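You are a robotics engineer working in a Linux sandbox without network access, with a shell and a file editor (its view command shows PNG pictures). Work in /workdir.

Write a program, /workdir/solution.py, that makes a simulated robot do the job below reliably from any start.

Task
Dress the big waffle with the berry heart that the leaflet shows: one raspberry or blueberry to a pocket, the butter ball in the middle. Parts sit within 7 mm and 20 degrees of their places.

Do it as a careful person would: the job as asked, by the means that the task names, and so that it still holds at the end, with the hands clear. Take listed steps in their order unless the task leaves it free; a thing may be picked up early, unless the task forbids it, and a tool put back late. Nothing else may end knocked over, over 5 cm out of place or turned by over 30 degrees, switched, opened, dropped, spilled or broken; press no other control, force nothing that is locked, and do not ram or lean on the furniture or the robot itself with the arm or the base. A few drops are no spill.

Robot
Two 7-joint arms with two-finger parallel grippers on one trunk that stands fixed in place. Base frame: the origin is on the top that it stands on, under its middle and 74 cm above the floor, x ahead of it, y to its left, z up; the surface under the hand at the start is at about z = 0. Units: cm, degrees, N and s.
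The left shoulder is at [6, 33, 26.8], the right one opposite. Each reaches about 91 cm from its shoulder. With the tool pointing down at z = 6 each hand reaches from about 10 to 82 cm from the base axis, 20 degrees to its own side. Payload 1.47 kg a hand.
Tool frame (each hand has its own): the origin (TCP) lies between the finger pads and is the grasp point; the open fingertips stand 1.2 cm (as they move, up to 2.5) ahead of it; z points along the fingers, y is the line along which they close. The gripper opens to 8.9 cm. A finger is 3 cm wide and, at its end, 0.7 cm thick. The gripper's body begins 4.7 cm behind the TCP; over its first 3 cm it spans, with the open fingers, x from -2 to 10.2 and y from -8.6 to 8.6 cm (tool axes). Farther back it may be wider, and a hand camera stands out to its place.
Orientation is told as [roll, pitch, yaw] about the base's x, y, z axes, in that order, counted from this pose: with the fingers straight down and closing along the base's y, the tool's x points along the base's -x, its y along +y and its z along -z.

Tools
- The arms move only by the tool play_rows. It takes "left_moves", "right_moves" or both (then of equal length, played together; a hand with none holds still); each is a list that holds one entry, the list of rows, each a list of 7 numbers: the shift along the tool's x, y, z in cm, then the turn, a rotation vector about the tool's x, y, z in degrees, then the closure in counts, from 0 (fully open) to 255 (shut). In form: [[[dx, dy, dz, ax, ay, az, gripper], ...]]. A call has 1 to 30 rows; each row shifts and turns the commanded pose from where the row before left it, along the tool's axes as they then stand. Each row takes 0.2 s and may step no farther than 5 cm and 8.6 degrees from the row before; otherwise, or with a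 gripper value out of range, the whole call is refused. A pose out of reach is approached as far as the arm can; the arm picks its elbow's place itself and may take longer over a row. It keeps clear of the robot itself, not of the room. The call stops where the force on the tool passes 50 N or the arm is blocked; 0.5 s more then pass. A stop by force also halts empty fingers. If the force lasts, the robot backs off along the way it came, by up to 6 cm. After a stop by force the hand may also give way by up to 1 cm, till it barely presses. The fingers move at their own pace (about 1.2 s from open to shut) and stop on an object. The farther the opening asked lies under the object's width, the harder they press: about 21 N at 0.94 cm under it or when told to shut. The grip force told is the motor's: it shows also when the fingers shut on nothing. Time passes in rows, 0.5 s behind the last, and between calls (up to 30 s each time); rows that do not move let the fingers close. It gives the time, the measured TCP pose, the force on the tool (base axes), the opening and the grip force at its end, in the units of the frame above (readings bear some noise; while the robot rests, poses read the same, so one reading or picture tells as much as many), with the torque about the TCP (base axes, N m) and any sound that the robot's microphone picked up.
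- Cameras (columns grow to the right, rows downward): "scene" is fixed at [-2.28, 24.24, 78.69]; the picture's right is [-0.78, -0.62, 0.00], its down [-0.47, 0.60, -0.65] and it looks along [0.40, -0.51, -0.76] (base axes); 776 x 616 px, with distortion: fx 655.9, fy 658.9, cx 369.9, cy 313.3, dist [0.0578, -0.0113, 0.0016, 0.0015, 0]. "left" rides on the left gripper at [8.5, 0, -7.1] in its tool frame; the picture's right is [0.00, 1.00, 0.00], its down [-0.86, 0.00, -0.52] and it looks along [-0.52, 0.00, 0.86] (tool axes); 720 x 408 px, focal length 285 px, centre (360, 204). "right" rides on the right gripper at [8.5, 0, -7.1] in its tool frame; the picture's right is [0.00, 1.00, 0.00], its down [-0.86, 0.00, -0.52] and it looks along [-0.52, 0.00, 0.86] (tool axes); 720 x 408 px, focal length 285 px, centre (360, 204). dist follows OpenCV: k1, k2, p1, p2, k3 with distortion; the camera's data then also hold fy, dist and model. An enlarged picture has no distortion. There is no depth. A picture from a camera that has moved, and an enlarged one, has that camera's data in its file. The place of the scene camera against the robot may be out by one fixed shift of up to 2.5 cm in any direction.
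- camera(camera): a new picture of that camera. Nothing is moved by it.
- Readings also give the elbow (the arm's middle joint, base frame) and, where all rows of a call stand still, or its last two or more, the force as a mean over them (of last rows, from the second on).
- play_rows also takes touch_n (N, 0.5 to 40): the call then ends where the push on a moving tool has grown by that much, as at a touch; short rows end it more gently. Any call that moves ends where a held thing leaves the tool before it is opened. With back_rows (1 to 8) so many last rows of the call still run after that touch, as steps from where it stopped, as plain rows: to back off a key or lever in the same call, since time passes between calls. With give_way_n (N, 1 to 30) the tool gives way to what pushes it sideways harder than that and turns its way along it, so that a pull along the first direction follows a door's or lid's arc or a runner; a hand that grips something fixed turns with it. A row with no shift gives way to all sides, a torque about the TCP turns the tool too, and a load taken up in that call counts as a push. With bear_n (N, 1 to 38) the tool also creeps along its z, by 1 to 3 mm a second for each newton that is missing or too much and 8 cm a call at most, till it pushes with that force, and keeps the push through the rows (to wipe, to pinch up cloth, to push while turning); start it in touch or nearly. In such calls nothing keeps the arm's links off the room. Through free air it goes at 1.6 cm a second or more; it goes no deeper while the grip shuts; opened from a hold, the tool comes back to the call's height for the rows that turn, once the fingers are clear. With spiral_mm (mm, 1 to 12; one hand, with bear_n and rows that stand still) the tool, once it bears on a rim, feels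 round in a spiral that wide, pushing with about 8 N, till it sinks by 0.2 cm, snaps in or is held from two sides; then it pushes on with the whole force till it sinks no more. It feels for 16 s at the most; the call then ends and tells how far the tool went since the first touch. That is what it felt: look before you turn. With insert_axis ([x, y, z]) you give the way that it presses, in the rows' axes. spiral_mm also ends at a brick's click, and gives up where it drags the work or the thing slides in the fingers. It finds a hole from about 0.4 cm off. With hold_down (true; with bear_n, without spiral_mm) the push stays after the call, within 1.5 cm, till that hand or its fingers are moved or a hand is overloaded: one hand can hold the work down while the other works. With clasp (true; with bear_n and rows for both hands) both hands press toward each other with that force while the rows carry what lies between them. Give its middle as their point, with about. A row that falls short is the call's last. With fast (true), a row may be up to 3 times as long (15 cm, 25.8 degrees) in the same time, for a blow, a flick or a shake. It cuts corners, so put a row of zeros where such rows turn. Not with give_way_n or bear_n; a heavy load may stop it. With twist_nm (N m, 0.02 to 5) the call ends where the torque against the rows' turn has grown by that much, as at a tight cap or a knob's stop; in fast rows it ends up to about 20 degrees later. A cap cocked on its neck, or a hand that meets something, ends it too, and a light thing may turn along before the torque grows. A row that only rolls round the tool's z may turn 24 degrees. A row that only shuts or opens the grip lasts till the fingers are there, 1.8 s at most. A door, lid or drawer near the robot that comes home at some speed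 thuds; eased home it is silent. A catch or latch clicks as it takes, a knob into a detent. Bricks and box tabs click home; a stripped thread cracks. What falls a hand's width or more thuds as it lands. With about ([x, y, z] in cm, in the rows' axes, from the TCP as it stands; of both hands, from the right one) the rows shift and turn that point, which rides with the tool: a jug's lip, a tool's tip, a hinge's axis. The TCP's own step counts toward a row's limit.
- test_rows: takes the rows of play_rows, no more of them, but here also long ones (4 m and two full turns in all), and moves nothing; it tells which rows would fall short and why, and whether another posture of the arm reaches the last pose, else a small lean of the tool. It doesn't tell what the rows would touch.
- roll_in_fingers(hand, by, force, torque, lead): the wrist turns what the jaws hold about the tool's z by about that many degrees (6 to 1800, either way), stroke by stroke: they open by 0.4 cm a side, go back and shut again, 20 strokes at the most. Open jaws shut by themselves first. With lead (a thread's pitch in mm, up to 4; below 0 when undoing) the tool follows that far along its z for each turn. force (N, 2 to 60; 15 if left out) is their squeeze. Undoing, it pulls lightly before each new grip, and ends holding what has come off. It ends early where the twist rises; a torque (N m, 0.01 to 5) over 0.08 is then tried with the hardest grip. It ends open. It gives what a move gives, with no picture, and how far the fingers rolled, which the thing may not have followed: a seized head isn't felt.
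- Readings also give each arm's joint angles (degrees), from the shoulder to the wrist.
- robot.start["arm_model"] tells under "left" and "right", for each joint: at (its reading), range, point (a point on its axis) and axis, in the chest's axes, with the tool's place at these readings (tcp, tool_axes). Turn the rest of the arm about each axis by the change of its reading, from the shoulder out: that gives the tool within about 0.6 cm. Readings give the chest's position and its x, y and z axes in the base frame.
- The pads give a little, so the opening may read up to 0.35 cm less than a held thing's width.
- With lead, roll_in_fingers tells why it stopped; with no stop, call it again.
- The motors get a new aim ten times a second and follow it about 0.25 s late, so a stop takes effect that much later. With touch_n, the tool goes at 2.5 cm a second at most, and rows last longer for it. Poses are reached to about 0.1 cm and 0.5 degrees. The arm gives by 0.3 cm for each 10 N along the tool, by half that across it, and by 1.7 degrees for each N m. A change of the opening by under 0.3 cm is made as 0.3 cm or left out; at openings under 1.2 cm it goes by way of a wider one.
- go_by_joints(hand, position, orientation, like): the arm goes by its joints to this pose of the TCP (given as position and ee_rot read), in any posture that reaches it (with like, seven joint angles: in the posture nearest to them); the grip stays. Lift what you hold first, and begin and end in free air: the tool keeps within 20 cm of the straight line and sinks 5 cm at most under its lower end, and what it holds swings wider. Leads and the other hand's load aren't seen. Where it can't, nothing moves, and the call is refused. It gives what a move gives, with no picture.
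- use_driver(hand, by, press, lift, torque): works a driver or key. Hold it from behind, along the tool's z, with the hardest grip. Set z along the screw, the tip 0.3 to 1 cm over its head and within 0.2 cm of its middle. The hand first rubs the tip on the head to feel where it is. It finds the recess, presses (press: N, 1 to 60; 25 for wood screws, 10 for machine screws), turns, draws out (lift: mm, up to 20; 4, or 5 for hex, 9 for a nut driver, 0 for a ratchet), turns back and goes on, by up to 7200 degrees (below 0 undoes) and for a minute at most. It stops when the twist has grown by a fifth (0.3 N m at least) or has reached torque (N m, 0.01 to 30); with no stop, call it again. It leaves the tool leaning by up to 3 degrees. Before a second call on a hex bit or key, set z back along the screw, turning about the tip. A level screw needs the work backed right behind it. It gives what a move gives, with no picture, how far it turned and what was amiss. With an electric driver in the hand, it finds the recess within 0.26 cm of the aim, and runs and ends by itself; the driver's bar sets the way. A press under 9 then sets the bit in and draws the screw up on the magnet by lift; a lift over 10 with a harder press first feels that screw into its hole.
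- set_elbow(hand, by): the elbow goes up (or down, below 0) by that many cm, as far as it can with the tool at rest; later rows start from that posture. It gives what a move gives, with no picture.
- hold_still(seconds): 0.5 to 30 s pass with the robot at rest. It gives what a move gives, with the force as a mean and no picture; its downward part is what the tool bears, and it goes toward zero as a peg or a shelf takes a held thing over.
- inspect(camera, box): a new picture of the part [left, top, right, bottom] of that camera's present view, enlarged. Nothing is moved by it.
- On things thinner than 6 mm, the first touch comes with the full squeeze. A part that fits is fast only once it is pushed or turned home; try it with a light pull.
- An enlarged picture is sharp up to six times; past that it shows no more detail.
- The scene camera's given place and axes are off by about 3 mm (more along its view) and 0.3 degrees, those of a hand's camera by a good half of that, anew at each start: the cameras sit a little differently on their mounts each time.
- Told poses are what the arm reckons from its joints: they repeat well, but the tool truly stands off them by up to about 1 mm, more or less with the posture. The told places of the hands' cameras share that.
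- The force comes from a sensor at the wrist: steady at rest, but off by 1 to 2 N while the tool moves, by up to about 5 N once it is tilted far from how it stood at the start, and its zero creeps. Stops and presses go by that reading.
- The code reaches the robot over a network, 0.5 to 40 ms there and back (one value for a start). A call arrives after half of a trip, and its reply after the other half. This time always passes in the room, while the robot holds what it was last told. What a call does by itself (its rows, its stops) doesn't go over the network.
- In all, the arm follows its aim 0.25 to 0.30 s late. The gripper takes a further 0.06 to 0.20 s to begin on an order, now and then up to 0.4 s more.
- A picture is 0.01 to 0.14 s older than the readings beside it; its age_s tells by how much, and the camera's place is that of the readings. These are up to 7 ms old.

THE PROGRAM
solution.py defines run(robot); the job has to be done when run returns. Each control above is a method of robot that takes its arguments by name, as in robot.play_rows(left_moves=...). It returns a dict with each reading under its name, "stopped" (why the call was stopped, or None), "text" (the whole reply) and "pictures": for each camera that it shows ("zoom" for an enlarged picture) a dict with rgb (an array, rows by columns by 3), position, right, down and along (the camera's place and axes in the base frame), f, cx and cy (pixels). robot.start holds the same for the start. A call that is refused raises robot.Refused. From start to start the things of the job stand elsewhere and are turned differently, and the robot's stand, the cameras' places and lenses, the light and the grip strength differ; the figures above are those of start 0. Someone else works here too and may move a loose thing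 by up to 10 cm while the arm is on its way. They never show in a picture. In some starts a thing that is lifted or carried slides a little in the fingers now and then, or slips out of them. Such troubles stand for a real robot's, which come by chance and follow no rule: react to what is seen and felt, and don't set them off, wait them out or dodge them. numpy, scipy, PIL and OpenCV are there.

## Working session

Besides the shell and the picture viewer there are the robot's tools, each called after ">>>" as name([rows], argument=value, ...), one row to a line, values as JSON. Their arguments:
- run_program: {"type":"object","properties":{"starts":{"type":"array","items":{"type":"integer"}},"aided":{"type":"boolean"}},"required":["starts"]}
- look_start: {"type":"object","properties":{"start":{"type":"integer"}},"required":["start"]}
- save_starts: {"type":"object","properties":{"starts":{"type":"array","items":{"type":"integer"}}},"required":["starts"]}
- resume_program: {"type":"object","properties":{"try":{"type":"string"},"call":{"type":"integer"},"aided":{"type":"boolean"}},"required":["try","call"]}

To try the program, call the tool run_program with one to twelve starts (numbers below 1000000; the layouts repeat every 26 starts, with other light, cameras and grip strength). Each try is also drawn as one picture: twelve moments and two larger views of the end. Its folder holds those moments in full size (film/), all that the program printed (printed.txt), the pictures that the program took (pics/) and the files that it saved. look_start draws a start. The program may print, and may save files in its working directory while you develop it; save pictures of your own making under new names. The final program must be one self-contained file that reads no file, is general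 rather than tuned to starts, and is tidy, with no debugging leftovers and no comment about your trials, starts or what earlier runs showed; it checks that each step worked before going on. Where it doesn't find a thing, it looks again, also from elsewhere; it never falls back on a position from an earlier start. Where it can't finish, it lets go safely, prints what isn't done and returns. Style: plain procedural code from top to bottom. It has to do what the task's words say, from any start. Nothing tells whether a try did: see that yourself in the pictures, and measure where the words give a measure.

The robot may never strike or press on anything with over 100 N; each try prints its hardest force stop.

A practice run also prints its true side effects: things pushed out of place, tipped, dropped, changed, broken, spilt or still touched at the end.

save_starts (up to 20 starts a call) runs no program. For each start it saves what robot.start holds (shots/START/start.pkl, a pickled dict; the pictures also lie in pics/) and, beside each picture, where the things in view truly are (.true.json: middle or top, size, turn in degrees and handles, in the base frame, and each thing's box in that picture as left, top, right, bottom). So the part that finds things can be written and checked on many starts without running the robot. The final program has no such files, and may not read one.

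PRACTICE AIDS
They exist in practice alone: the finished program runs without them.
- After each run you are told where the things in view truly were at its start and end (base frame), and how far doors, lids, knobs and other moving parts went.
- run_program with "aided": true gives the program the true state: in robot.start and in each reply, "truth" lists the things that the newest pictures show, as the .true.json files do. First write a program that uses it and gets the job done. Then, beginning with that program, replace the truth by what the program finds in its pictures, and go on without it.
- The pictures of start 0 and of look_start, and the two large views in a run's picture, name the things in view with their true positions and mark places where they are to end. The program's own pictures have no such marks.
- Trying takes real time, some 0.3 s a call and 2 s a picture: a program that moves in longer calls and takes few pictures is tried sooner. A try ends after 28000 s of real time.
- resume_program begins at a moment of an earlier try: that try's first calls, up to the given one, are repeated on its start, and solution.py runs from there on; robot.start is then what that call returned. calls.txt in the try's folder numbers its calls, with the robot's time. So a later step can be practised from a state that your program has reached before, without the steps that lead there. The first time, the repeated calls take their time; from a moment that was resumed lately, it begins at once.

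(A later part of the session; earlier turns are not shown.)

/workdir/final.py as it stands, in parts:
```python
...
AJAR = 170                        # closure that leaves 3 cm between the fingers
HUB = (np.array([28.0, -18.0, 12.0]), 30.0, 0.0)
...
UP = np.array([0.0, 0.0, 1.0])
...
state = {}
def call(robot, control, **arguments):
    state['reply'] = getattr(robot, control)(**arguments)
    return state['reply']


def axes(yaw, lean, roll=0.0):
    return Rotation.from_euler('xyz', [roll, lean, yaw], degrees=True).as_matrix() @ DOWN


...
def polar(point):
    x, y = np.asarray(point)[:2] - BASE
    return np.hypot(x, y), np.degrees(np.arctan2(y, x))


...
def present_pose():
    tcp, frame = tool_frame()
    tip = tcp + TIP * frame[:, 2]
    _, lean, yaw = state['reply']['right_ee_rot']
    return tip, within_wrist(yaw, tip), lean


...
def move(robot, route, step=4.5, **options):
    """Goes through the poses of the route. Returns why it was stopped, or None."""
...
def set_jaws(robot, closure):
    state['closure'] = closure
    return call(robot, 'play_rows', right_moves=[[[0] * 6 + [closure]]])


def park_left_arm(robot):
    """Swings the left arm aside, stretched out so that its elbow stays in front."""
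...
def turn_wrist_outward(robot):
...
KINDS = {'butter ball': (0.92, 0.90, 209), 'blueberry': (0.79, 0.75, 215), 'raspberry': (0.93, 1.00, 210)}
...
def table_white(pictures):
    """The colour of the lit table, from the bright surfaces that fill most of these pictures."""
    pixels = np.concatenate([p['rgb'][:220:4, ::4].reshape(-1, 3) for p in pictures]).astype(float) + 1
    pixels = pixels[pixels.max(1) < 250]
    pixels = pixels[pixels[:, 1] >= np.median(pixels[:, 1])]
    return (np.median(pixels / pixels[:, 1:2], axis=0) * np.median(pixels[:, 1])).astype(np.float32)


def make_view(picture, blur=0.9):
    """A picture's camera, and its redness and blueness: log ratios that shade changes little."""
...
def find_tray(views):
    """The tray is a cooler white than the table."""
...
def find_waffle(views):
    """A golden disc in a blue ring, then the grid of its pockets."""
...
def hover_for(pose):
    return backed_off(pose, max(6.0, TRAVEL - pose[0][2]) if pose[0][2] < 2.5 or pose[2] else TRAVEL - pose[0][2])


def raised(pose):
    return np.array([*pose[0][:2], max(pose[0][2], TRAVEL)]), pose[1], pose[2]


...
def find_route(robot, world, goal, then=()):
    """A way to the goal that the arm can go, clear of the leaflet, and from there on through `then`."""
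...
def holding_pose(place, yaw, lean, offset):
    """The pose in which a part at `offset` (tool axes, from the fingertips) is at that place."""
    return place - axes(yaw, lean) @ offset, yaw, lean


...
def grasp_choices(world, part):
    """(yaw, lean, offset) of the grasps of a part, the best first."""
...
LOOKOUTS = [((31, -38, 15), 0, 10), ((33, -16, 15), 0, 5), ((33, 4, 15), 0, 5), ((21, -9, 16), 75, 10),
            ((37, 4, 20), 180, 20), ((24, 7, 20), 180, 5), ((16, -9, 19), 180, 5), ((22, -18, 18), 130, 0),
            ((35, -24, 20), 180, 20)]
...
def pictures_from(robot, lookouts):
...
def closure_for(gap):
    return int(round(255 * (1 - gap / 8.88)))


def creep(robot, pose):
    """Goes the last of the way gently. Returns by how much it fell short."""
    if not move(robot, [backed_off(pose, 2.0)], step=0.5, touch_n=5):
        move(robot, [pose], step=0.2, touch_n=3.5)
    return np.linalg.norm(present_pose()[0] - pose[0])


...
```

```bash
cd /workdir; cat $(ls -d runs/* | tail -1)/log.txt
```

```text
move 1.60/0.1(1.3) 1.60/0.0(0.7)
fast 1.56/0.1(1.2) 1.56/0.0(0.8)
touch 1.60/0.1(1.3) 1.60/0.1(0.8)
two 1.56/0.1(2.0) 1.56/0.1(0.7)
twist 1.52/0.0(1.3) 1.52/0.1(0.7)
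give 1.60/0.1(1.2) 1.60/0.0(0.8)
shut 0.82/27.7(1.5) 0.82/27.7(0.8)
220 1.22 1.21/0.0(1.2)>1.21/0.0(1.1) 1.21/0.0(1.1)>1.21/0.1(1.2) 1.21/0.0(1.1)>1.21/0.1(1.1) 1.21/0.1(1.2)>1.21/0.0(1.1)
221 1.18 1.21/0.1(1.1)>1.21/0.0(1.1) 1.21/0.0(1.2)>1.21/0.1(1.1) 1.21/0.1(1.1)>1.21/0.1(1.2) 1.21/0.0(1.2)>1.21/0.1(1.1)
222 1.15 1.21/0.0(1.1)>1.21/0.0(1.2) 1.21/0.1(1.2)>1.21/0.0(1.1) 1.21/0.0(1.1)>1.21/0.0(1.2) 1.21/0.1(1.2)>1.21/0.1(1.1)
223 1.11 1.09/0.0(1.1)>1.09/0.1(1.2) 1.09/0.0(1.2)>1.09/0.0(1.1) 1.09/0.0(1.1)>1.09/0.2(1.2) 1.09/0.1(1.1)>1.09/0.1(1.2)
224 1.08 1.09/0.1(1.2)>1.09/0.0(1.1) 1.09/0.2(1.2)>1.09/0.2(1.1) 1.09/0.1(1.4)>1.09/0.0(1.1) 1.09/0.1(1.1)>1.09/0.0(1.2)
225 1.04 1.09/0.0(1.2)>1.09/0.0(1.1) 1.09/0.1(1.1)>1.09/0.0(1.2) 1.09/0.1(1.2)>1.09/0.1(1.1) 1.09/0.0(1.1)>1.09/0.0(1.2)
226 1.01 0.97/0.0(1.2)>0.97/0.0(1.1) 0.97/0.0(1.1)>0.97/0.0(1.2) 1.05/0.0(1.2)>1.05/0.1(1.1) 1.05/0.1(1.1)>1.05/0.1(1.2)
227 0.98 0.94/0.1(1.2)>0.94/0.2(1.1) 1.01/0.2(1.1)>1.01/0.2(1.2) 1.01/0.1(1.2)>1.01/0.0(1.1) 1.01/0.1(1.1)>1.01/0.0(1.2)
228 0.94 1.01/0.0(1.2)>1.01/0.1(1.2) 1.01/0.1(1.2)>1.01/0.0(1.1) 1.01/0.1(1.1)>1.01/0.1(1.1) 1.01/0.1(1.2)>1.01/0.1(1.1)
229 0.91 0.82/0.0(1.1)>0.82/0.0(1.2) 0.86/0.0(1.2)>0.86/0.1(1.1) 0.90/0.0(1.1)>0.90/0.0(1.2) 0.97/0.0(1.2)>0.97/0.1(1.1)
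230 0.87 0.97/0.0(1.1)>0.97/0.1(1.2) 0.90/0.1(1.4)>0.90/0.0(1.1) 0.82/0.3(1.1)>0.82/0.2(1.2) 0.82/0.0(1.2)>0.82/0.0(1.1)
231 0.84 0.82/0.0(1.1)>0.82/0.1(1.2) 0.86/0.0(1.2)>0.86/0.0(1.1) 0.90/0.1(1.1)>0.90/0.1(1.2) 0.82/0.3(1.4)>0.82/0.6(1.1)
232 0.80 0.82/0.1(1.6)>0.82/0.1(1.1) 0.86/0.2(1.1)>0.86/0.0(1.2) 0.86/0.1(1.4)>0.86/0.1(1.1) 0.82/2.1(1.2)>0.82/0.9(1.2)
233 0.77 0.82/0.7(1.2)>0.82/1.0(1.1) 0.82/0.2(1.1)>0.82/0.4(1.2) 0.82/0.1(1.4)>0.82/0.1(1.1) 0.82/0.1(1.1)>0.82/0.1(1.2)
234 0.73 0.82/3.7(1.2)>0.82/3.6(1.1) 0.82/0.9(1.1)>0.82/1.2(1.2) 0.82/0.1(1.4)>0.82/0.3(1.1) 0.82/0.0(1.1)>0.82/0.1(1.2)
235 0.70 0.82/4.3(1.2)>0.82/4.1(1.1) 0.82/1.2(1.1)>0.82/1.0(1.2) 0.82/27.6(2.3)>0.82/0.5S(0.7) 0.82/4.5(1.1)>0.82/3.9(1.2)
236 0.66 0.82/14.6(1.8)>0.82/14.7(1.1) 0.82/21.2(1.7)>0.82/21.3(1.1) 0.82/21.1(1.1)>0.82/21.2(1.2) 0.82/21.5(1.8)>0.82/21.5(1.1)
237 0.63 0.82/20.8(1.8)>0.82/20.8(1.1) 0.82/21.0(1.5)>0.82/21.0(1.2) 0.82/20.9(1.5)>0.82/21.2(1.2) 0.82/20.9(1.6)>0.82/21.7(1.2)
238 0.59 0.82/20.9(1.7)>0.82/20.9(1.2) 0.82/21.6(1.2)>0.82/21.2(1.1) 0.82/21.3(1.5)>0.82/21.1(1.2) 0.82/20.3(1.8)>0.82/21.2(1.1)
239 0.56 0.82/21.1(1.5)>0.82/20.7(1.2) 0.82/21.2(1.6)>0.82/21.3(1.1) 0.82/21.1(1.7)>0.82/21.0(1.2) 0.82/20.9(1.2)>0.82/20.8(1.1)
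240 0.52 0.82/20.6(1.7)>0.82/20.7(1.2) 0.82/21.6(1.6)>0.82/21.2(1.1) 0.82/20.9(1.7)>0.82/20.8(1.1) 0.82/21.0(1.7)>0.82/20.9(1.2)
241 0.49 0.82/22.2(1.6)>0.82/21.5(1.1) 0.82/22.2(1.7)>0.82/22.1(1.2) 0.82/22.4(1.6)>0.82/21.6(1.1) 0.82/21.5(1.5)>0.82/21.4(1.2)
```

```bash
cd /workdir; python3 - <<'EOF'
import re
for d in ['030_start115','030_start120','030_start2','030_start104','031_start115','031_start2']:
    C=[l.split() for l in open('runs/%s/calls.txt'%d)]
    T=[float(c[1]) for c in C]; N=[c[3] for c in C]
    L=[l.strip() for l in open('runs/%s/log.txt'%d)]
    # the long hold call lasts about 5.9 s
    idx=[i for i in range(3,len(C)) if N[i]=='play_rows' and 5.75<T[i]-T[i-1]<6.3 and T[i-1]-T[i-2]<2.3 and N[i-3]=='play_rows' and N[i-4]=='play_rows' and N[i-5]=='camera']
    cams=[i for i in range(len(C)-5) if N[i]=='camera' and all(n=='play_rows' for n in N[i+1:i+7])]
    print(d,len(L),len(idx),len(cams))
    if len(cams)>=len(L):
        for i,l in zip(cams[-len(L):],L): print('  ',['%.1f'%(T[j]-T[j-1]) for j in range(i+1,i+7)],l)
EOF
ls runs/033_start1/pics
```

```text
030_start115 13 13 13
   ['2.6', '2.8', '1.8', '1.9', '6.0', '1.2'] rasp (210,) rel 155 1.68/3.6 | 1.68/3.7 1.68/3.8
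   ['2.6', '2.8', '1.8', '2.0', '6.0', '1.1'] rasp (206,) rel  95 1.76/0.1S | 1.76/0.1 1.76/0.1
   ['2.6', '3.0', '1.9', '1.9', '6.0', '1.2'] rasp (208,) rel 178 1.68/0.1S | 1.68/0.0 1.68/0.0
   ['2.6', '3.0', '1.2', '1.9', '6.0', '1.2'] blue (214,) rel 174 1.55/3.7 | 1.55/3.7 1.55/4.4
   ['2.8', '2.8', '1.1', '2.0', '6.0', '1.2'] rasp (210,) rel  68 1.68/3.3 | 1.68/3.6 1.68/3.7
   ['2.8', '3.0', '2.0', '2.0', '6.0', '1.1'] blue (212,) rel  62 2.39/0.6S | 1.47/0.1 1.47/0.0
   ['2.8', '2.8', '0.9', '1.4', '5.9', '1.2'] blue (214,) rel  76 1.51/5.2 | 1.51/0.4S 1.51/1.4
   ['2.6', '2.7', '1.2', '2.0', '6.0', '1.2'] butt (208,) rel  11 1.81/3.4 | 1.81/4.0 1.81/3.4
   ['2.6', '3.0', '1.0', '0.8', '5.9', '1.2'] rasp (206,) rel 131 1.64/12.2 | 1.68/0.1S 1.68/0.1
   ['2.8', '2.9', '1.2', '2.0', '6.0', '1.2'] rasp (208,) rel  44 1.72/3.4 | 1.72/2.9 1.72/3.3
   ['2.8', '3.0', '1.2', '2.0', '5.9', '1.2'] blue (212,) rel 154 1.60/1.8 | 1.60/2.1 1.60/2.5
   ['2.8', '3.0', '1.8', '2.0', '6.0', '1.2'] rasp (210,) rel 134 1.95/0.5S | 1.60/1.3 1.60/1.6
   ['2.8', '2.8', '1.2', '2.0', '5.9', '1.2'] rasp (206,) rel  66 1.76/1.1 | 1.76/1.1 1.76/0.9
030_start120 11 11 11
   ['2.8', '2.8', '1.2', '1.9', '6.0', '1.0'] rasp (206,) rel  57 1.80/1.9 | 1.80/2.5 1.80/1.6
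   ['2.8', '3.0', '0.9', '1.0', '6.0', '1.2'] rasp (208,) rel 153 1.73/6.5 | 2.55/0.1S 1.60/0.0
   ['2.7', '2.8', '1.2', '0.9', '6.0', '1.2'] rasp (210,) rel  90 1.65/4.6 | 2.08/1.1S 1.65/1.5
   ['2.6', '2.9', '1.9', '2.0', '6.0', '0.9'] rasp (206,) rel  84 2.00/0.5S | 1.73/0.0 1.73/0.0
   ['2.8', '2.7', '1.0', '2.0', '6.0', '1.2'] rasp (208,) rel  34 1.73/2.0 | 1.73/1.4 1.73/2.1
   ['2.6', '3.0', '1.2', '1.9', '6.0', '1.2'] blue (212,) rel  98 1.60/2.6 | 1.60/1.9 1.60/1.9
   ['2.8', '2.9', '1.4', '2.0', '6.0', '1.2'] blue (214,) rel  97 1.55/4.1 | 1.55/4.4 1.55/4.6
   ['2.8', '2.7', '1.0', '2.0', '6.0', '1.2'] rasp (210,) rel 100 1.68/4.9 | 1.65/4.0 1.65/3.6
   ['2.8', '3.0', '1.2', '1.9', '6.0', '1.2'] rasp (206,) rel  38 1.75/0.8 | 1.75/1.3 1.75/0.9
   ['2.6', '2.9', '2.1', '2.0', '6.0', '1.2'] blue (212,) rel  63 1.48/0.1S | 1.48/0.1 1.48/0.0
   ['2.8', '2.8', '1.3', '2.0', '6.0', '1.2'] rasp (208,) rel  80 1.73/3.5 | 1.73/3.5 1.73/2.7
030_start2 15 15 15
   ['2.7', '3.0', '1.2', '2.0', '5.9', '1.0'] rasp (208,) rel 125 1.77/2.1 | 1.77/2.0 1.77/2.4
   ['2.6', '3.0', '1.2', '1.9', '6.0', '1.2'] rasp (210,) rel 108 1.63/3.0 | 1.63/3.0 1.63/2.5
   ['2.6', '3.0', '1.1', '2.0', '6.0', '1.1'] rasp (206,) rel   0 1.77/0.9 | 1.77/1.3 1.77/1.2
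   ['2.5', '2.8', '1.7', '0.7', '6.0', '1.2'] blue (214,) rel 173 1.27/21.1 | 1.44/0.0S 1.44/0.0
   ['2.6', '3.0', '1.2', '1.9', '6.0', '1.2'] rasp (208,) rel  96 1.77/1.8 | 1.77/2.2 1.77/2.3
   ['2.8', '3.0', '1.2', '1.9', '6.0', '1.2'] rasp (210,) rel  38 1.67/3.3 | 1.67/2.9 1.67/3.1
   ['2.8', '3.0', '2.0', '2.0', '5.9', '1.2'] rasp (206,) rel  51 1.77/0.1S | 1.77/0.1 1.77/0.1
   ['2.8', '3.0', '2.0', '2.0', '6.0', '1.2'] blue (212,) rel 130 1.52/0.1S | 1.52/0.0 1.52/0.0
   ['2.6', '3.0', '1.1', '2.0', '6.0', '1.1'] butt (208,) rel 145 1.77/2.3 | 1.77/2.1 1.77/2.5
   ['2.8', '2.7', '1.2', '2.0', '6.0', '1.1'] blue (214,) rel  46 1.60/3.3 | 1.60/2.9 1.60/3.5
   ['2.7', '3.0', '1.2', '2.0', '5.9', '1.2'] rasp (208,) rel  12 1.77/2.2 | 1.77/2.6 1.77/2.3
   ['2.8', '2.9', '1.2', '2.0', '6.0', '1.1'] rasp (210,) rel  21 1.67/3.4 | 1.67/3.2 1.67/3.7
   ['2.6', '2.9', '1.2', '2.0', '5.9', '1.0'] blue (212,) rel   8 1.60/2.4 | 1.60/2.9 1.60/2.6
   ['2.8', '2.8', '1.2', '0.7', '6.0', '1.2'] rasp (206,) rel  56 1.63/13.1 | 2.03/1.0S 1.73/0.0
   ['2.8', '3.0', '1.2', '1.9', '6.0', '1.2'] rasp (208,) rel 133 1.77/2.8 | 1.77/2.9 1.77/2.7
030_start104 15 15 15
   ['2.6', '2.8', '1.1', '2.0', '5.9', '1.2'] rasp (210,) rel 138 1.71/4.0 | 1.71/3.2 1.71/3.2
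   ['2.5', '2.8', '1.2', '1.9', '6.0', '1.4'] rasp (206,) rel 150 1.77/1.2 | 1.77/1.8 1.77/1.8
   ['2.6', '2.8', '0.9', '2.0', '6.0', '1.1'] rasp (208,) rel 116 1.77/2.8 | 1.77/2.2 1.77/2.7
   ['2.8', '2.8', '1.1', '2.0', '6.0', '1.1'] blue (214,) rel  94 1.59/4.0 | 1.59/4.0 1.59/3.2
   ['2.7', '3.0', '1.2', '2.0', '5.9', '1.2'] blue (212,) rel 124 1.59/3.8 | 1.59/3.3 1.59/3.4
   ['2.8', '2.7', '1.2', '1.9', '6.0', '1.2'] rasp (210,) rel   1 1.68/2.5 | 1.68/2.8 1.68/2.8
   ['2.8', '2.7', '1.2', '1.9', '6.0', '1.2'] rasp (206,) rel  49 1.77/2.2 | 1.77/2.2 1.77/2.6
   ['2.8', '2.9', '1.2', '1.9', '6.0', '1.2'] blue (214,) rel  92 1.59/3.3 | 1.59/3.2 1.59/3.0
   ['2.6', '2.8', '2.4', '1.9', '6.0', '1.4'] butt (208,) rel  43 1.80/3.4 | 1.80/3.5 1.80/3.4
   ['2.8', '2.9', '2.0', '1.9', '6.0', '1.2'] blue (212,) rel 135 1.57/0.2S | 1.48/0.1 1.48/0.1
   ['2.6', '3.0', '1.1', '2.0', '6.0', '1.1'] rasp (208,) rel 177 1.71/2.4 | 1.71/2.3 1.71/2.5
   ['2.8', '2.9', '1.8', '2.0', '5.9', '1.2'] rasp (210,) rel  71 1.65/1.7 | 1.65/1.6 1.65/1.3
   ['2.8', '2.7', '1.2', '1.9', '6.0', '1.2'] blue (214,) rel  15 1.59/3.0 | 1.59/3.7 1.59/3.4
   ['2.8', '2.9', '1.2', '1.9', '6.0', '1.2'] rasp (206,) rel 143 1.77/0.6 | 1.77/0.9 1.80/0.6
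   ['2.5', '2.8', '1.0', '1.9', '6.0', '1.1'] rasp (208,) rel 156 1.71/3.6 | 1.68/2.7 1.68/3.8
031_start115 13 13 13
   ['2.8', '2.8', '2.1', '2.0', '6.0', '1.2'] rasp (208,) 0.8 0.0 tray 1.68/3.5 | 1.68/3.3 1.68/3.2
   ['2.8', '2.8', '1.0', '1.9', '6.0', '1.2'] rasp (210,) 0.8 0.0 tray 1.72/3.1 | 1.72/3.5 1.72/3.2
   ['2.8', '3.0', '1.8', '2.0', '6.0', '1.1'] rasp (208,) 0.8 0.0 tray 1.85/0.0S | 1.51/0.0 1.51/0.1
   ['2.7', '2.8', '1.9', '2.0', '5.9', '1.2'] blue (212,) 0.6 -0.8 tray 1.60/1.0S | 1.47/0.1 1.47/0.0
   ['3.0', '2.8', '1.7', '0.9', '6.0', '1.2'] rasp (210,) 0.8 0.0 tabl 1.60/10.8 | 1.72/1.1S 1.60/1.2
   ['2.8', '3.0', '1.2', '1.9', '6.0', '1.2'] blue (214,) 0.6 0.0 tray 1.60/4.1 | 1.60/4.1 1.60/4.6
   ['2.9', '3.0', '1.8', '2.0', '6.0', '1.2'] blue (212,) 0.6 0.0 tabl 2.31/1.2S | 1.47/0.0 1.47/0.8
   ['2.8', '3.0', '2.3', '2.0', '5.9', '1.2'] butt (208,) 0.7 0.8 tray 1.81/3.4 | 1.81/4.1 1.81/4.3
   ['2.8', '3.0', '1.2', '1.9', '6.0', '1.2'] rasp (208,) 0.8 0.8 tray 1.76/2.2 | 1.76/2.1 1.76/2.4
   ['3.0', '3.0', '1.2', '2.0', '5.9', '1.2'] rasp (210,) 0.8 0.0 tabl 1.68/4.0 | 1.64/3.0 1.64/3.3
   ['3.0', '2.9', '1.2', '2.0', '6.0', '1.2'] blue (214,) 0.6 0.0 tabl 1.55/3.5 | 1.55/3.6 1.55/3.6
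   ['3.0', '2.8', '1.2', '2.0', '5.9', '1.2'] rasp (208,) 0.8 -0.8 tabl 1.76/2.1 | 1.76/2.6 1.76/2.3
   ['3.0', '2.8', '1.0', '0.8', '5.9', '1.2'] rasp (210,) 0.8 0.0 tabl 1.64/7.7 | 2.44/0.5S 1.60/0.0
031_start2 13 13 13
   ['3.0', '3.0', '1.2', '1.9', '6.0', '1.2'] rasp (208,) 0.8 0.0 tabl 1.77/2.1 | 1.77/1.9 1.77/2.2
   ['2.8', '2.8', '1.7', '0.6', '5.9', '1.2'] rasp (210,) 0.8 0.0 tray 1.52/0.1 | 1.81/1.3S 1.60/0.2
   ['2.7', '3.0', '1.2', '1.9', '6.0', '1.2'] rasp (208,) 0.8 0.0 tray 1.67/1.2 | 1.67/1.2 1.67/1.5
   ['2.8', '2.8', '1.2', '1.9', '6.0', '1.2'] blue (212,) 0.6 0.0 tray 1.60/2.4 | 1.60/2.7 1.60/2.5
   ['2.7', '3.0', '1.2', '2.0', '5.9', '1.2'] rasp (210,) 0.8 0.0 tray 1.67/2.2 | 1.67/2.0 1.67/2.3
   ['3.0', '3.0', '1.2', '1.9', '6.0', '1.2'] rasp (208,) 0.8 0.0 tabl 1.67/1.4 | 1.67/1.6 1.67/0.9
   ['3.0', '3.0', '1.2', '2.0', '5.9', '1.2'] rasp (210,) 0.8 0.0 tabl 1.73/3.3 | 1.73/3.4 1.73/2.9
   ['3.0', '3.0', '1.1', '2.0', '6.0', '1.2'] blue (214,) 0.6 0.0 tabl 1.60/3.7 | 1.60/3.8 1.60/4.7
   ['3.2', '3.2', '1.1', '2.0', '6.0', '1.2'] rasp (208,) 0.8 0.0 tabl 1.73/1.2 | 1.73/1.8 1.73/1.8
   ['3.0', '2.7', '1.7', '1.3', '6.0', '1.1'] rasp (210,) 0.8 0.0 tabl 1.63/2.8 | 1.52/0.0S 1.52/0.0
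   ['2.8', '2.7', '1.8', '2.0', '5.9', '1.2'] blue (212,) 0.6 0.0 tray 1.96/1.3S | 1.52/0.0 1.52/0.0
   ['3.0', '3.0', '1.1', '2.0', '6.0', '1.2'] rasp (208,) 0.8 0.0 tabl 1.77/2.7 | 1.77/2.6 1.77/1.8
   ['3.0', '3.0', '1.6', '1.9', '6.0', '1.2'] rasp (210,) 0.8 0.0 tabl 1.67/3.3 | 1.67/3.3 1.67/3.3
000_left.json
000_left.png
000_right.json
000_right.png
000_scene.json
000_scene.png
025_right.json
025_right.png
027_right.json
027_right.png
```

```bash
cd /workdir; cat > probe_free.py <<'EOF'

def run(robot):
    import time
    state.update(reply=robot.start, closure=0)
    out=open('log.txt','w')
    def P(*a): print(*a,file=out,flush=True)
    def R(r): return '%.2f/%.1f'%(r['right_opening'],r['right_grip_force'])+('S' if r['stopped'] else '')
    def play(rows,**o):
        t=state['reply']['clock']; r=call(robot,'play_rows',right_moves=[rows],**o); return '%s(%.1f)'%(R(r),r['clock']-t)
    S=lambda c:[0]*6+[c]
    def M(c,i=0,d=0.02): return [0,0,d*(-1)**i,0,0,0,c]
    for sign in (1,-1):
        L=[]
        for d in range(1,12):
            set_jaws(robot,150); a=play([S(195)])
            L.append('%+d:%s'%(sign*d,play([S(195+sign*d)])))
        P('from 195',a,' '.join(L))
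    set_jaws(robot,150); play([S(190)])
    P('creep1',' '.join('%d:%s'%(c,play([S(c)])) for c in range(191,216)))
    set_jaws(robot,150); play([S(190)])
    P('creep3',' '.join('%d:%s'%(c,play([S(c)])) for c in range(193,216,3)))
    for d in (0.02,0.1,0.5):
        set_jaws(robot,0); P('moving rows',d,play([M(210,i,d) for i in range(8)]))
        set_jaws(robot,0); P('moving row ',d,play([M(210,0,d)]))
    for seq in ([206,210],[210,206],[202,210],[210,202],[204,210],[220,210],[255,210],[180,190,200,210],list(range(172,211,2))):
        set_jaws(robot,170); a=play([M(c,i,.1) for i,c in enumerate(seq)]); P('seq',seq[:4],a,play([S(seq[-1])]))
    set_jaws(robot,0); t=state['reply']['clock']; r=call(robot,'play_rows',right_moves=[[M(210,0,.5)]],left_moves=[[[0,0,.5,0,0,0,0]]]); P('both',R(r),r['clock']-t)
    set_jaws(robot,0); t=state['reply']['clock']; r=call(robot,'play_rows',right_moves=[[S(210)]],left_moves=[[[0,0,-.5,0,0,0,0]]]); P('left moves',R(r),r['clock']-t)
    for f in (2,4):
        set_jaws(robot,170); t=state['reply']['clock']
        r=call(robot,'roll_in_fingers',hand='right',by=-6,force=f,lead=-0.1); P('roll',R(r),r['clock']-t,r['text'][:300])
    set_jaws(robot,0); P('shut',play([S(255)]),play([S(255)]))
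EOF
cat final.py probe_free.py > solution.py
```

```text
(no output)
```

>>> run_program(starts=[115], aided=true)

```text
start 115: the program ran to its end; ended at 186 s after 153 calls; force stops 0; side effects: none; picture: runs/034_start115/film.png
truly, at the start (base frame, cm): raspberry middle [25.5, -6.1, 1.4], turned -11.0 degrees; raspberry middle [39.1, -6.4, 1.4], turned -116.0 degrees; raspberry middle [40.3, -2.7, 1.4], turned -2.0 degrees; blueberry middle [26.6, -1.5, 1.2], turned 93.0 degrees; raspberry middle [13.2, -3.1, 1.0], turned 128.0 degrees; blueberry middle [44.9, -2.7, 1.2], turned -54.0 degrees; raspberry middle [14.7, -24.1, 1.0], turned 4.0 degrees; raspberry middle [9.2, -20.4, 1.0], turned -98.0 degrees; blueberry middle [36.6, -21.2, 0.8], turned 80.0 degrees; butter ball middle [40.4, -12.7, 1.3], turned -100.0 degrees; blueberry middle [14.9, -30.8, 0.8], turned 30.0 degrees; raspberry middle [19.8, -3.0, 1.4], turned 39.0 degrees; raspberry middle [0.4, -16.2, 1.0], turned -41.0 degrees; blueberry middle [29.4, -17.9, 0.8], turned -1.0 degrees; raspberry middle [46.5, -25.7, 1.0], turned 26.0 degrees; raspberry middle [40.7, -18.9, 1.0], turned -89.0 degrees
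truly, at the end (base frame, cm): raspberry middle [25.5, -6.1, 1.4], turned -11.0 degrees; raspberry middle [39.1, -6.4, 1.4], turned -116.0 degrees; raspberry middle [40.3, -2.7, 1.4], turned -2.0 degrees; blueberry middle [26.6, -1.5, 1.2], turned 93.0 degrees; raspberry middle [13.2, -3.1, 1.0], turned 128.0 degrees; blueberry middle [44.9, -2.7, 1.2], turned -54.0 degrees; raspberry middle [14.7, -24.1, 1.0], turned 4.0 degrees; raspberry middle [9.2, -20.4, 1.0], turned -98.0 degrees; blueberry middle [36.6, -21.2, 0.8], turned 80.0 degrees; butter ball middle [40.4, -12.7, 1.3], turned -100.0 degrees; blueberry middle [14.9, -30.8, 0.8], turned 30.0 degrees; raspberry middle [19.8, -3.0, 1.4], turned 39.0 degrees; raspberry middle [0.4, -16.2, 1.0], turned -41.0 degrees; blueberry middle [29.4, -17.9, 0.8], turned -1.0 degrees; raspberry middle [46.5, -25.7, 1.0], turned 26.0 degrees; raspberry middle [40.7, -18.9, 1.0], turned -89.0 degrees
```

```bash
cd /workdir; cat $(ls -d runs/* | tail -1)/log.txt
```

```text
from 195 2.08/0.1(1.2) +1:2.08/0.1(0.8) +2:2.08/0.0(0.8) +3:2.08/0.1(0.7) +4:2.08/0.0(0.8) +5:2.08/0.1(0.8) +6:1.81/0.0(1.3) +7:1.81/0.1(1.3) +8:1.81/0.1(1.3) +9:1.81/0.0(1.3) +10:1.81/0.1(1.3) +11:1.68/0.0(1.3)
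from 195 2.08/0.1(1.2) -1:2.08/0.0(0.8) -2:2.08/0.0(0.8) -3:2.08/0.0(0.8) -4:2.08/0.1(0.8) -5:2.08/0.0(0.7) -6:2.39/0.1(1.3) -7:2.39/0.1(1.3) -8:2.39/0.1(1.3) -9:2.39/0.0(1.4) -10:2.48/0.1(1.3) -11:2.48/0.1(1.3)
creep1 191:2.29/0.0(0.8) 192:2.29/0.1(0.8) 193:2.29/0.0(0.7) 194:2.29/0.0(0.8) 195:2.29/0.0(0.8) 196:1.99/0.1(1.4) 197:1.99/0.1(0.7) 198:1.99/0.1(0.8) 199:1.99/0.1(0.8) 200:1.99/0.1(0.8) 201:1.99/0.2(0.7) 202:1.99/0.0(0.8) 203:1.99/0.0(0.8) 204:1.68/0.0(1.3) 205:1.68/0.0(0.8) 206:1.68/0.1(0.8) 207:1.68/0.0(0.8) 208:1.68/0.1(0.8) 209:1.68/0.0(0.8) 210:1.68/0.0(0.7) 211:1.68/0.1(0.8) 212:1.68/0.0(0.8) 213:1.68/0.1(0.8) 214:1.36/0.2(1.3) 215:1.36/0.0(0.8)
creep3 193:2.29/0.2(0.7) 196:1.95/0.0(1.4) 199:1.95/0.1(0.8) 202:1.95/0.1(0.7) 205:1.68/0.0(1.4) 208:1.68/0.1(0.7) 211:1.68/0.1(0.8) 214:1.36/0.0(1.4)
moving rows 0.02 1.55/0.0(3.1)
moving row  0.02 1.55/0.0(1.8)
moving rows 0.1 1.51/0.1(2.2)
moving row  0.1 1.51/0.1(1.4)
moving rows 0.5 1.60/0.1(2.1)
moving row  0.5 1.55/0.0(1.3)
seq [206, 210] 1.55/0.1(1.0) 1.55/0.0(0.8)
seq [210, 206] 1.64/0.1(1.5) 1.64/0.0(0.8)
seq [202, 210] 1.55/0.0(0.9) 1.55/0.0(0.8)
seq [210, 202] 1.85/0.1(1.5) 1.85/0.0(0.8)
seq [204, 210] 1.55/0.1(1.0) 1.55/0.2(0.8)
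seq [220, 210] 1.55/0.1(1.6) 1.55/0.0(0.8)
seq [255, 210] 1.55/0.0(1.6) 1.55/0.1(0.8)
seq [180, 190, 200, 210] 1.55/0.1(1.4) 1.55/0.0(0.8)
seq [172, 174, 176, 178] 1.45/0.0(5.1) 1.45/0.1(0.8)
both 1.51/0.0 1.299999999999983
left moves 1.60/0.0 1.3000000000000114
roll 0.00/22.6S 2.6999999999999886 clock: 176.7
left_position: [46.27, -0.61, 26.05]
left_ee_rot: [0.0, 0.0, 0.0]
left_force: [0.2, -0.1, -0.1]
left_mean force: [0.23, -0.09, -0.18]
left_wrist_torque: [0.0, 0.02, -0.01]
left_opening: 8.88
left_grip_force: 0.1
left_joint angles: [27.6, 9.7, 13.4, 100.0, -2.4, 70.6, -138.5]
left_elbow:
roll 0.00/22.7S 2.700000000000017 clock: 180.8
left_position: [46.27, -0.61, 26.05]
left_ee_rot: [0.0, 0.0, 0.0]
left_force: [0.2, -0.1, -0.2]
left_mean force: [0.21, -0.07, -0.18]
left_wrist_torque: [0.0, 0.01, -0.01]
left_opening: 8.88
left_grip_force: 0.0
left_joint angles: [27.6, 9.7, 13.4, 100.0, -2.4, 70.6, -138.5]
left_elbow:
shut 0.00/20.1(1.9) 0.00/19.9(0.8)
```

```bash
cd /workdir; cat > grip2.py <<'EOF'

def run(robot):
    import time
    state.update(reply=robot.start, closure=AJAR)
    out=open('log.txt','w')
    def P(*a): print(*a,file=out,flush=True)
    T={tuple(t['centre']):t for t in robot.start['truth']}
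    park_left_arm(robot); turn_wrist_outward(robot)
    move(robot,[HUB])
    pics=pictures_from(robot,LOOKOUTS[:3]); state['mount']=np.zeros(6); state['white']=table_white(pics)
    views=[make_view(p) for p in pics]
    w=find_waffle(views)
    world={'waffle':w,'tray':find_tray(views),'leaflet':w+[19.3,13,-w[2]],'clutter':np.zeros((0,3)),
           'parts':[{'kind':t['name'],'at':np.array(t['centre']),'axis':UP,'yaw':t['yaw']} for t in T.values() if t['name'] in KINDS]}
    n={k:int(abs(w[0]*1000))%7 for k in KINDS}
    def R(r): return '%.2f/%.1f'%(r['right_opening'],r['right_grip_force'])+('S' if r['stopped'] else '')
    def play(rows,**o):
        t=state['reply']['clock']; r=call(robot,'play_rows',right_moves=[rows],**o); state['closure']=rows[-1][6]; return '%s(%.1f)'%(R(r),r['clock']-t)
    S=lambda c:[0]*6+[c]
    def M(c,i=0,d=0.1): return [0,0,-d*(-1)**i,0,0,0,c]
    rng=np.random.default_rng(1)
    for part in world['parts']:
        k=part['kind']
        if k not in COND or not 15<polar(part['at'])[0]<53: continue
        cond=COND[k][n[k]%len(COND[k])]
        for yaw,lean,off in [c for c in grasp_choices(world,part) if c[1]==0][:4]:
            pose=holding_pose(part['at'],yaw,lean,off); route=find_route(robot,world,hover_for(pose),[pose])
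            if route: break
        else: continue
        state['closure']=AJAR; move(robot,route)
        now=[u for u in robot.camera(camera='right')['truth'] if u['name']==k and np.linalg.norm(part['at']-u['centre'])<0.3]
        if not now or creep(robot,pose)>0.3:
            move(robot,[hover_for(pose)]); continue
        n[k]+=1; L=[]
        for i in range(REPEAT):
            if i: move(robot,[(pose[0]+axes(yaw,0)@[rng.uniform(-.15,.15),(-1)**i*rng.uniform(0,.12),0],yaw+(i%2)*14-7*(i%3),0)],step=1)
            got=eval(cond,dict(play=play,S=S,M=M,time=time,robot=robot,move=move,pose=pose,creep=creep,backed_off=backed_off))
            last=play([S(state['closure'])]*6)
            L.append(' '.join(g for g in got if g)+'>'+last[:-5])
            gone=state['reply']['right_grip_force']<.4
            set_jaws(robot,AJAR)
            if gone: break
        move(robot,[hover_for(pose)])
        P(k[:4],COND[k].index(cond),'|'.join(L))
    move(robot,[raised(present_pose())])
EOF
cat final.py > solution.py; cat >> solution.py <<'EOF'
REPEAT=6
COND={'raspberry':["[play([S(200)])[:4],play([S(206)])]"],'blueberry':["[play([S(204)])[:4],play([S(210)])]"],'butter ball':["[play([S(197)])[:4],play([S(203)])]"]}
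EOF
cat grip2.py >> solution.py
```

```text
(no output)
```

>>> run_program(starts=[115], aided=true)

```text
start 115: the program ran to its end; ended at 488 s after 359 calls; force stops 0; side effects: heart raspberry broken; heart raspberry broken; heart raspberry broken; heart raspberry broken; heart raspberry broken; heart raspberry broken; picture: runs/035_start115/film.png
truly, at the start (base frame, cm): raspberry middle [25.5, -6.1, 1.4], turned -11.0 degrees; raspberry middle [39.1, -6.4, 1.4], turned -116.0 degrees; raspberry middle [40.3, -2.7, 1.4], turned -2.0 degrees; blueberry middle [26.6, -1.5, 1.2], turned 93.0 degrees; raspberry middle [13.2, -3.1, 1.0], turned 128.0 degrees; blueberry middle [44.9, -2.7, 1.2], turned -54.0 degrees; raspberry middle [14.7, -24.1, 1.0], turned 4.0 degrees; raspberry middle [9.2, -20.4, 1.0], turned -98.0 degrees; blueberry middle [36.6, -21.2, 0.8], turned 80.0 degrees; butter ball middle [40.4, -12.7, 1.3], turned -100.0 degrees; blueberry middle [14.9, -30.8, 0.8], turned 30.0 degrees; raspberry middle [19.8, -3.0, 1.4], turned 39.0 degrees; raspberry middle [0.4, -16.2, 1.0], turned -41.0 degrees; blueberry middle [29.4, -17.9, 0.8], turned -1.0 degrees; raspberry middle [46.5, -25.7, 1.0], turned 26.0 degrees; raspberry middle [40.7, -18.9, 1.0], turned -89.0 degrees
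truly, at the end (base frame, cm): raspberry middle [25.5, -6.2, 1.4], turned -11.0 degrees; raspberry middle [39.2, -6.4, 1.4], turned -115.0 degrees; raspberry middle [40.5, -2.8, 1.4], turned -4.0 degrees; blueberry middle [26.7, -1.6, 1.2], turned 93.0 degrees; raspberry middle [13.2, -3.1, 1.0], turned 129.0 degrees; blueberry middle [44.9, -2.8, 1.2], turned -55.0 degrees; raspberry middle [14.7, -24.1, 1.0], turned 4.0 degrees; raspberry middle [9.2, -20.4, 1.0], turned -98.0 degrees; blueberry middle [36.6, -21.3, 0.8], turned 79.0 degrees; butter ball middle [40.3, -12.4, 1.3], turned -106.0 degrees; blueberry middle [14.9, -30.8, 0.8], turned 30.0 degrees; raspberry middle [19.8, -3.0, 1.4], turned 39.0 degrees; raspberry middle [0.4, -16.3, 1.0], turned -41.0 degrees; blueberry middle [29.4, -18.0, 0.8], turned 0.0 degrees; raspberry middle [46.2, -25.7, 1.0], turned 28.0 degrees; raspberry middle [40.8, -18.9, 1.0], turned -87.0 degrees
```

```bash
cd /workdir; cat $(ls -d runs/* | tail -1)/log.txt
```

```text
rasp 0 1.89 1.72/3.3(1.2)>1.72/3.2|1.89 1.68/0.0S(1.3)>1.68/0.1
rasp 0 1.89 1.76/2.9(1.3)>1.76/3.4|1.91 1.72/2.4(1.4)>1.72/2.6|1.89 1.72/2.6(1.3)>1.72/3.3|1.89 1.68/2.2(1.3)>1.68/1.9|1.89 2.04/1.2S(1.5)>1.76/0.1
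rasp 0 1.95 1.72/1.2(1.3)>1.72/1.3|1.91 1.72/3.0(1.4)>1.72/3.1|1.89 1.76/2.9(1.3)>1.76/3.0|1.91 1.76/3.2(1.4)>1.76/3.4|1.91 1.72/2.3(1.3)>1.72/2.3|1.91 1.68/2.1(1.4)>1.68/1.7
blue 0 1.76 1.60/2.0(1.3)>1.60/2.3|1.76 1.55/1.6(1.4)>1.55/1.8|1.72 1.72/0.0(0.8)>1.72/0.1
rasp 0 1.91 1.72/2.0(1.3)>1.72/1.6|1.91 1.72/2.6(1.4)>1.72/1.5|1.89 2.04/0.7S(1.4)>1.68/0.1
blue 0 1.81 1.60/2.2(1.4)>1.60/2.5|1.81 1.55/2.1(1.4)>1.55/2.2|1.76 1.60/3.0(0.7)>1.60/2.0|1.76 1.55/3.2(1.3)>1.55/2.8|1.76 1.60/3.5(1.4)>1.60/3.0|1.76 1.60/3.0(1.3)>1.60/2.9
blue 0 1.76 1.55/2.8(0.8)>1.55/2.7|1.76 1.60/3.8(0.8)>1.60/2.7|1.76 1.60/2.5(1.3)>1.60/2.6|1.76 1.60/2.6(1.4)>1.60/3.0|1.76 1.55/2.2(1.3)>1.55/2.4|1.76 1.55/3.4(1.3)>1.55/3.2
butt 0 2.04 1.85/0.9(1.3)>1.85/1.1|1.99 1.85/2.7(1.4)>1.85/1.8|1.99 1.76/1.3(1.3)>1.76/1.3|2.04 1.81/1.6(1.4)>1.81/1.3|1.99 1.99/0.1(0.8)>1.99/0.0
rasp 0 1.89 2.56/0.6S(1.6)>1.72/0.0
rasp 0 1.91 1.72/2.4(1.4)>1.72/2.4|1.91 1.72/0.0S(1.6)>1.72/0.1
blue 0 1.81 1.60/1.8(1.4)>1.60/2.0|1.81 1.64/2.7(1.3)>1.64/2.4|1.81 1.60/2.2(1.4)>1.60/2.7|1.76 1.60/3.1(1.4)>1.60/3.1|1.76 1.55/2.7(1.3)>1.55/2.4|1.76 1.60/2.9(1.4)>1.60/2.8
rasp 0 1.95 1.76/1.7(1.4)>1.76/2.0|1.91 1.72/1.7(1.3)>1.72/1.9|1.89 1.76/3.0(1.3)>1.76/3.5|1.91 1.72/2.3(1.4)>1.72/2.7|1.89 2.35/1.1S(1.5)>1.72/0.0
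rasp 0 1.91 1.72/3.2(1.3)>1.72/2.2|1.89 1.68/1.8(1.3)>1.68/2.2|1.89 1.95/1.0S(1.4)>1.76/0.0
```

```bash
cd /workdir; cat final.py > solution.py; cat >> solution.py <<'EOF'
REPEAT=8
COND={'raspberry':["[play([S(197)])[:4],play([S(203)])]","[play([S(198)])[:4],play([M(210,0),M(202,1)])]"]}
EOF
cat grip2.py >> solution.py
```

```text
(no output)
```

>>> run_program(starts=[115], aided=true)

```text
start 115: the program ran to its end; ended at 265 s after 204 calls; force stops 0; side effects: none; picture: runs/036_start115/film.png
truly, at the start (base frame, cm): raspberry middle [25.5, -6.1, 1.4], turned -11.0 degrees; raspberry middle [39.1, -6.4, 1.4], turned -116.0 degrees; raspberry middle [40.3, -2.7, 1.4], turned -2.0 degrees; blueberry middle [26.6, -1.5, 1.2], turned 93.0 degrees; raspberry middle [13.2, -3.1, 1.0], turned 128.0 degrees; blueberry middle [44.9, -2.7, 1.2], turned -54.0 degrees; raspberry middle [14.7, -24.1, 1.0], turned 4.0 degrees; raspberry middle [9.2, -20.4, 1.0], turned -98.0 degrees; blueberry middle [36.6, -21.2, 0.8], turned 80.0 degrees; butter ball middle [40.4, -12.7, 1.3], turned -100.0 degrees; blueberry middle [14.9, -30.8, 0.8], turned 30.0 degrees; raspberry middle [19.8, -3.0, 1.4], turned 39.0 degrees; raspberry middle [0.4, -16.2, 1.0], turned -41.0 degrees; blueberry middle [29.4, -17.9, 0.8], turned -1.0 degrees; raspberry middle [46.5, -25.7, 1.0], turned 26.0 degrees; raspberry middle [40.7, -18.9, 1.0], turned -89.0 degrees
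truly, at the end (base frame, cm): raspberry middle [25.5, -6.1, 1.4], turned -11.0 degrees; raspberry middle [39.2, -6.4, 1.4], turned -115.0 degrees; raspberry middle [40.3, -2.7, 1.4], turned -2.0 degrees; blueberry middle [26.6, -1.5, 1.2], turned 93.0 degrees; raspberry middle [13.4, -3.1, 1.0], turned 126.0 degrees; blueberry middle [44.9, -2.7, 1.2], turned -54.0 degrees; raspberry middle [14.7, -24.1, 1.0], turned 4.0 degrees; raspberry middle [9.2, -20.4, 1.0], turned -98.0 degrees; blueberry middle [36.6, -21.2, 0.8], turned 80.0 degrees; butter ball middle [40.4, -12.7, 1.3], turned -100.0 degrees; blueberry middle [14.9, -30.8, 0.8], turned 30.0 degrees; raspberry middle [19.8, -3.0, 1.4], turned 39.0 degrees; raspberry middle [0.4, -16.2, 1.0], turned -39.0 degrees; blueberry middle [29.4, -17.9, 0.8], turned -1.0 degrees; raspberry middle [46.4, -25.7, 1.0], turned 25.0 degrees; raspberry middle [40.7, -18.9, 1.0], turned -88.0 degrees
```

```bash
cd /workdir; cat $(ls -d runs/* | tail -1)/log.txt
```

```text
rasp 0 1.95 1.95/0.1(0.8)>1.95/0.1
rasp 1 1.95 1.72/2.3(0.9)>1.72/2.9|1.99 1.72/2.6(0.9)>1.72/2.1|1.95 1.72/2.7(0.9)>1.72/2.5|1.99 1.95/0.1(1.6)>1.95/0.0
rasp 0 2.04 1.81/0.6(1.3)>1.81/1.1|1.95 1.95/0.1(0.8)>1.95/0.0
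rasp 1 1.95 1.72/3.0(1.0)>1.72/2.8|1.95 1.72/2.6(1.0)>1.72/3.2|1.95 1.72/3.5(1.0)>1.72/2.8|1.99 1.72/2.6(1.0)>1.72/2.6|1.99 1.72/2.6(1.0)>1.72/2.5|1.99 1.68/2.0(1.0)>1.68/2.9|1.95 1.68/2.6(1.0)>1.95/0.2
rasp 0 1.95 1.95/0.1(0.8)>1.95/0.1
rasp 1 1.95 1.72/3.3(1.0)>1.72/3.5|1.95 1.72/3.2(1.0)>1.72/3.5|1.99 1.72/3.1(1.0)>1.72/2.4|1.95 1.72/2.9(1.0)>1.72/3.5|1.99 1.68/2.5(1.0)>1.68/2.2|1.95 1.72/2.9(1.0)>1.72/3.5|1.99 1.72/3.0(1.0)>1.72/2.4|1.99 1.72/3.6(1.0)>1.72/3.5
rasp 0 1.99 1.76/1.3(1.4)>1.76/1.5|2.04 1.76/0.6(1.3)>1.76/0.6|1.95 1.95/0.0(0.8)>1.95/0.0
rasp 1 1.95 1.72/3.6(1.0)>1.72/2.5|1.95 1.68/2.5(1.0)>1.95/0.1
```

```bash
cd /workdir; cat final.py > solution.py; cat >> solution.py <<'EOF'
REPEAT=8
def L(p,s,h): return "[play([S(%d)])[:4],play([M(%d,0),M(%d,1)])[:-5],keep()]"%(p,s,h)
def keep(): state['closure']=closure_for(state['reply']['right_opening'])
COND={'raspberry':[L(199,209,203)],'blueberry':[L(205,214,209)],'butter ball':[L(199,208,203)]}
EOF
sed -i 's/dict(play=play,/dict(keep=globals().get("keep"),play=play,/' grip2.py; cat grip2.py >> solution.py
```

```text
(no output)
```

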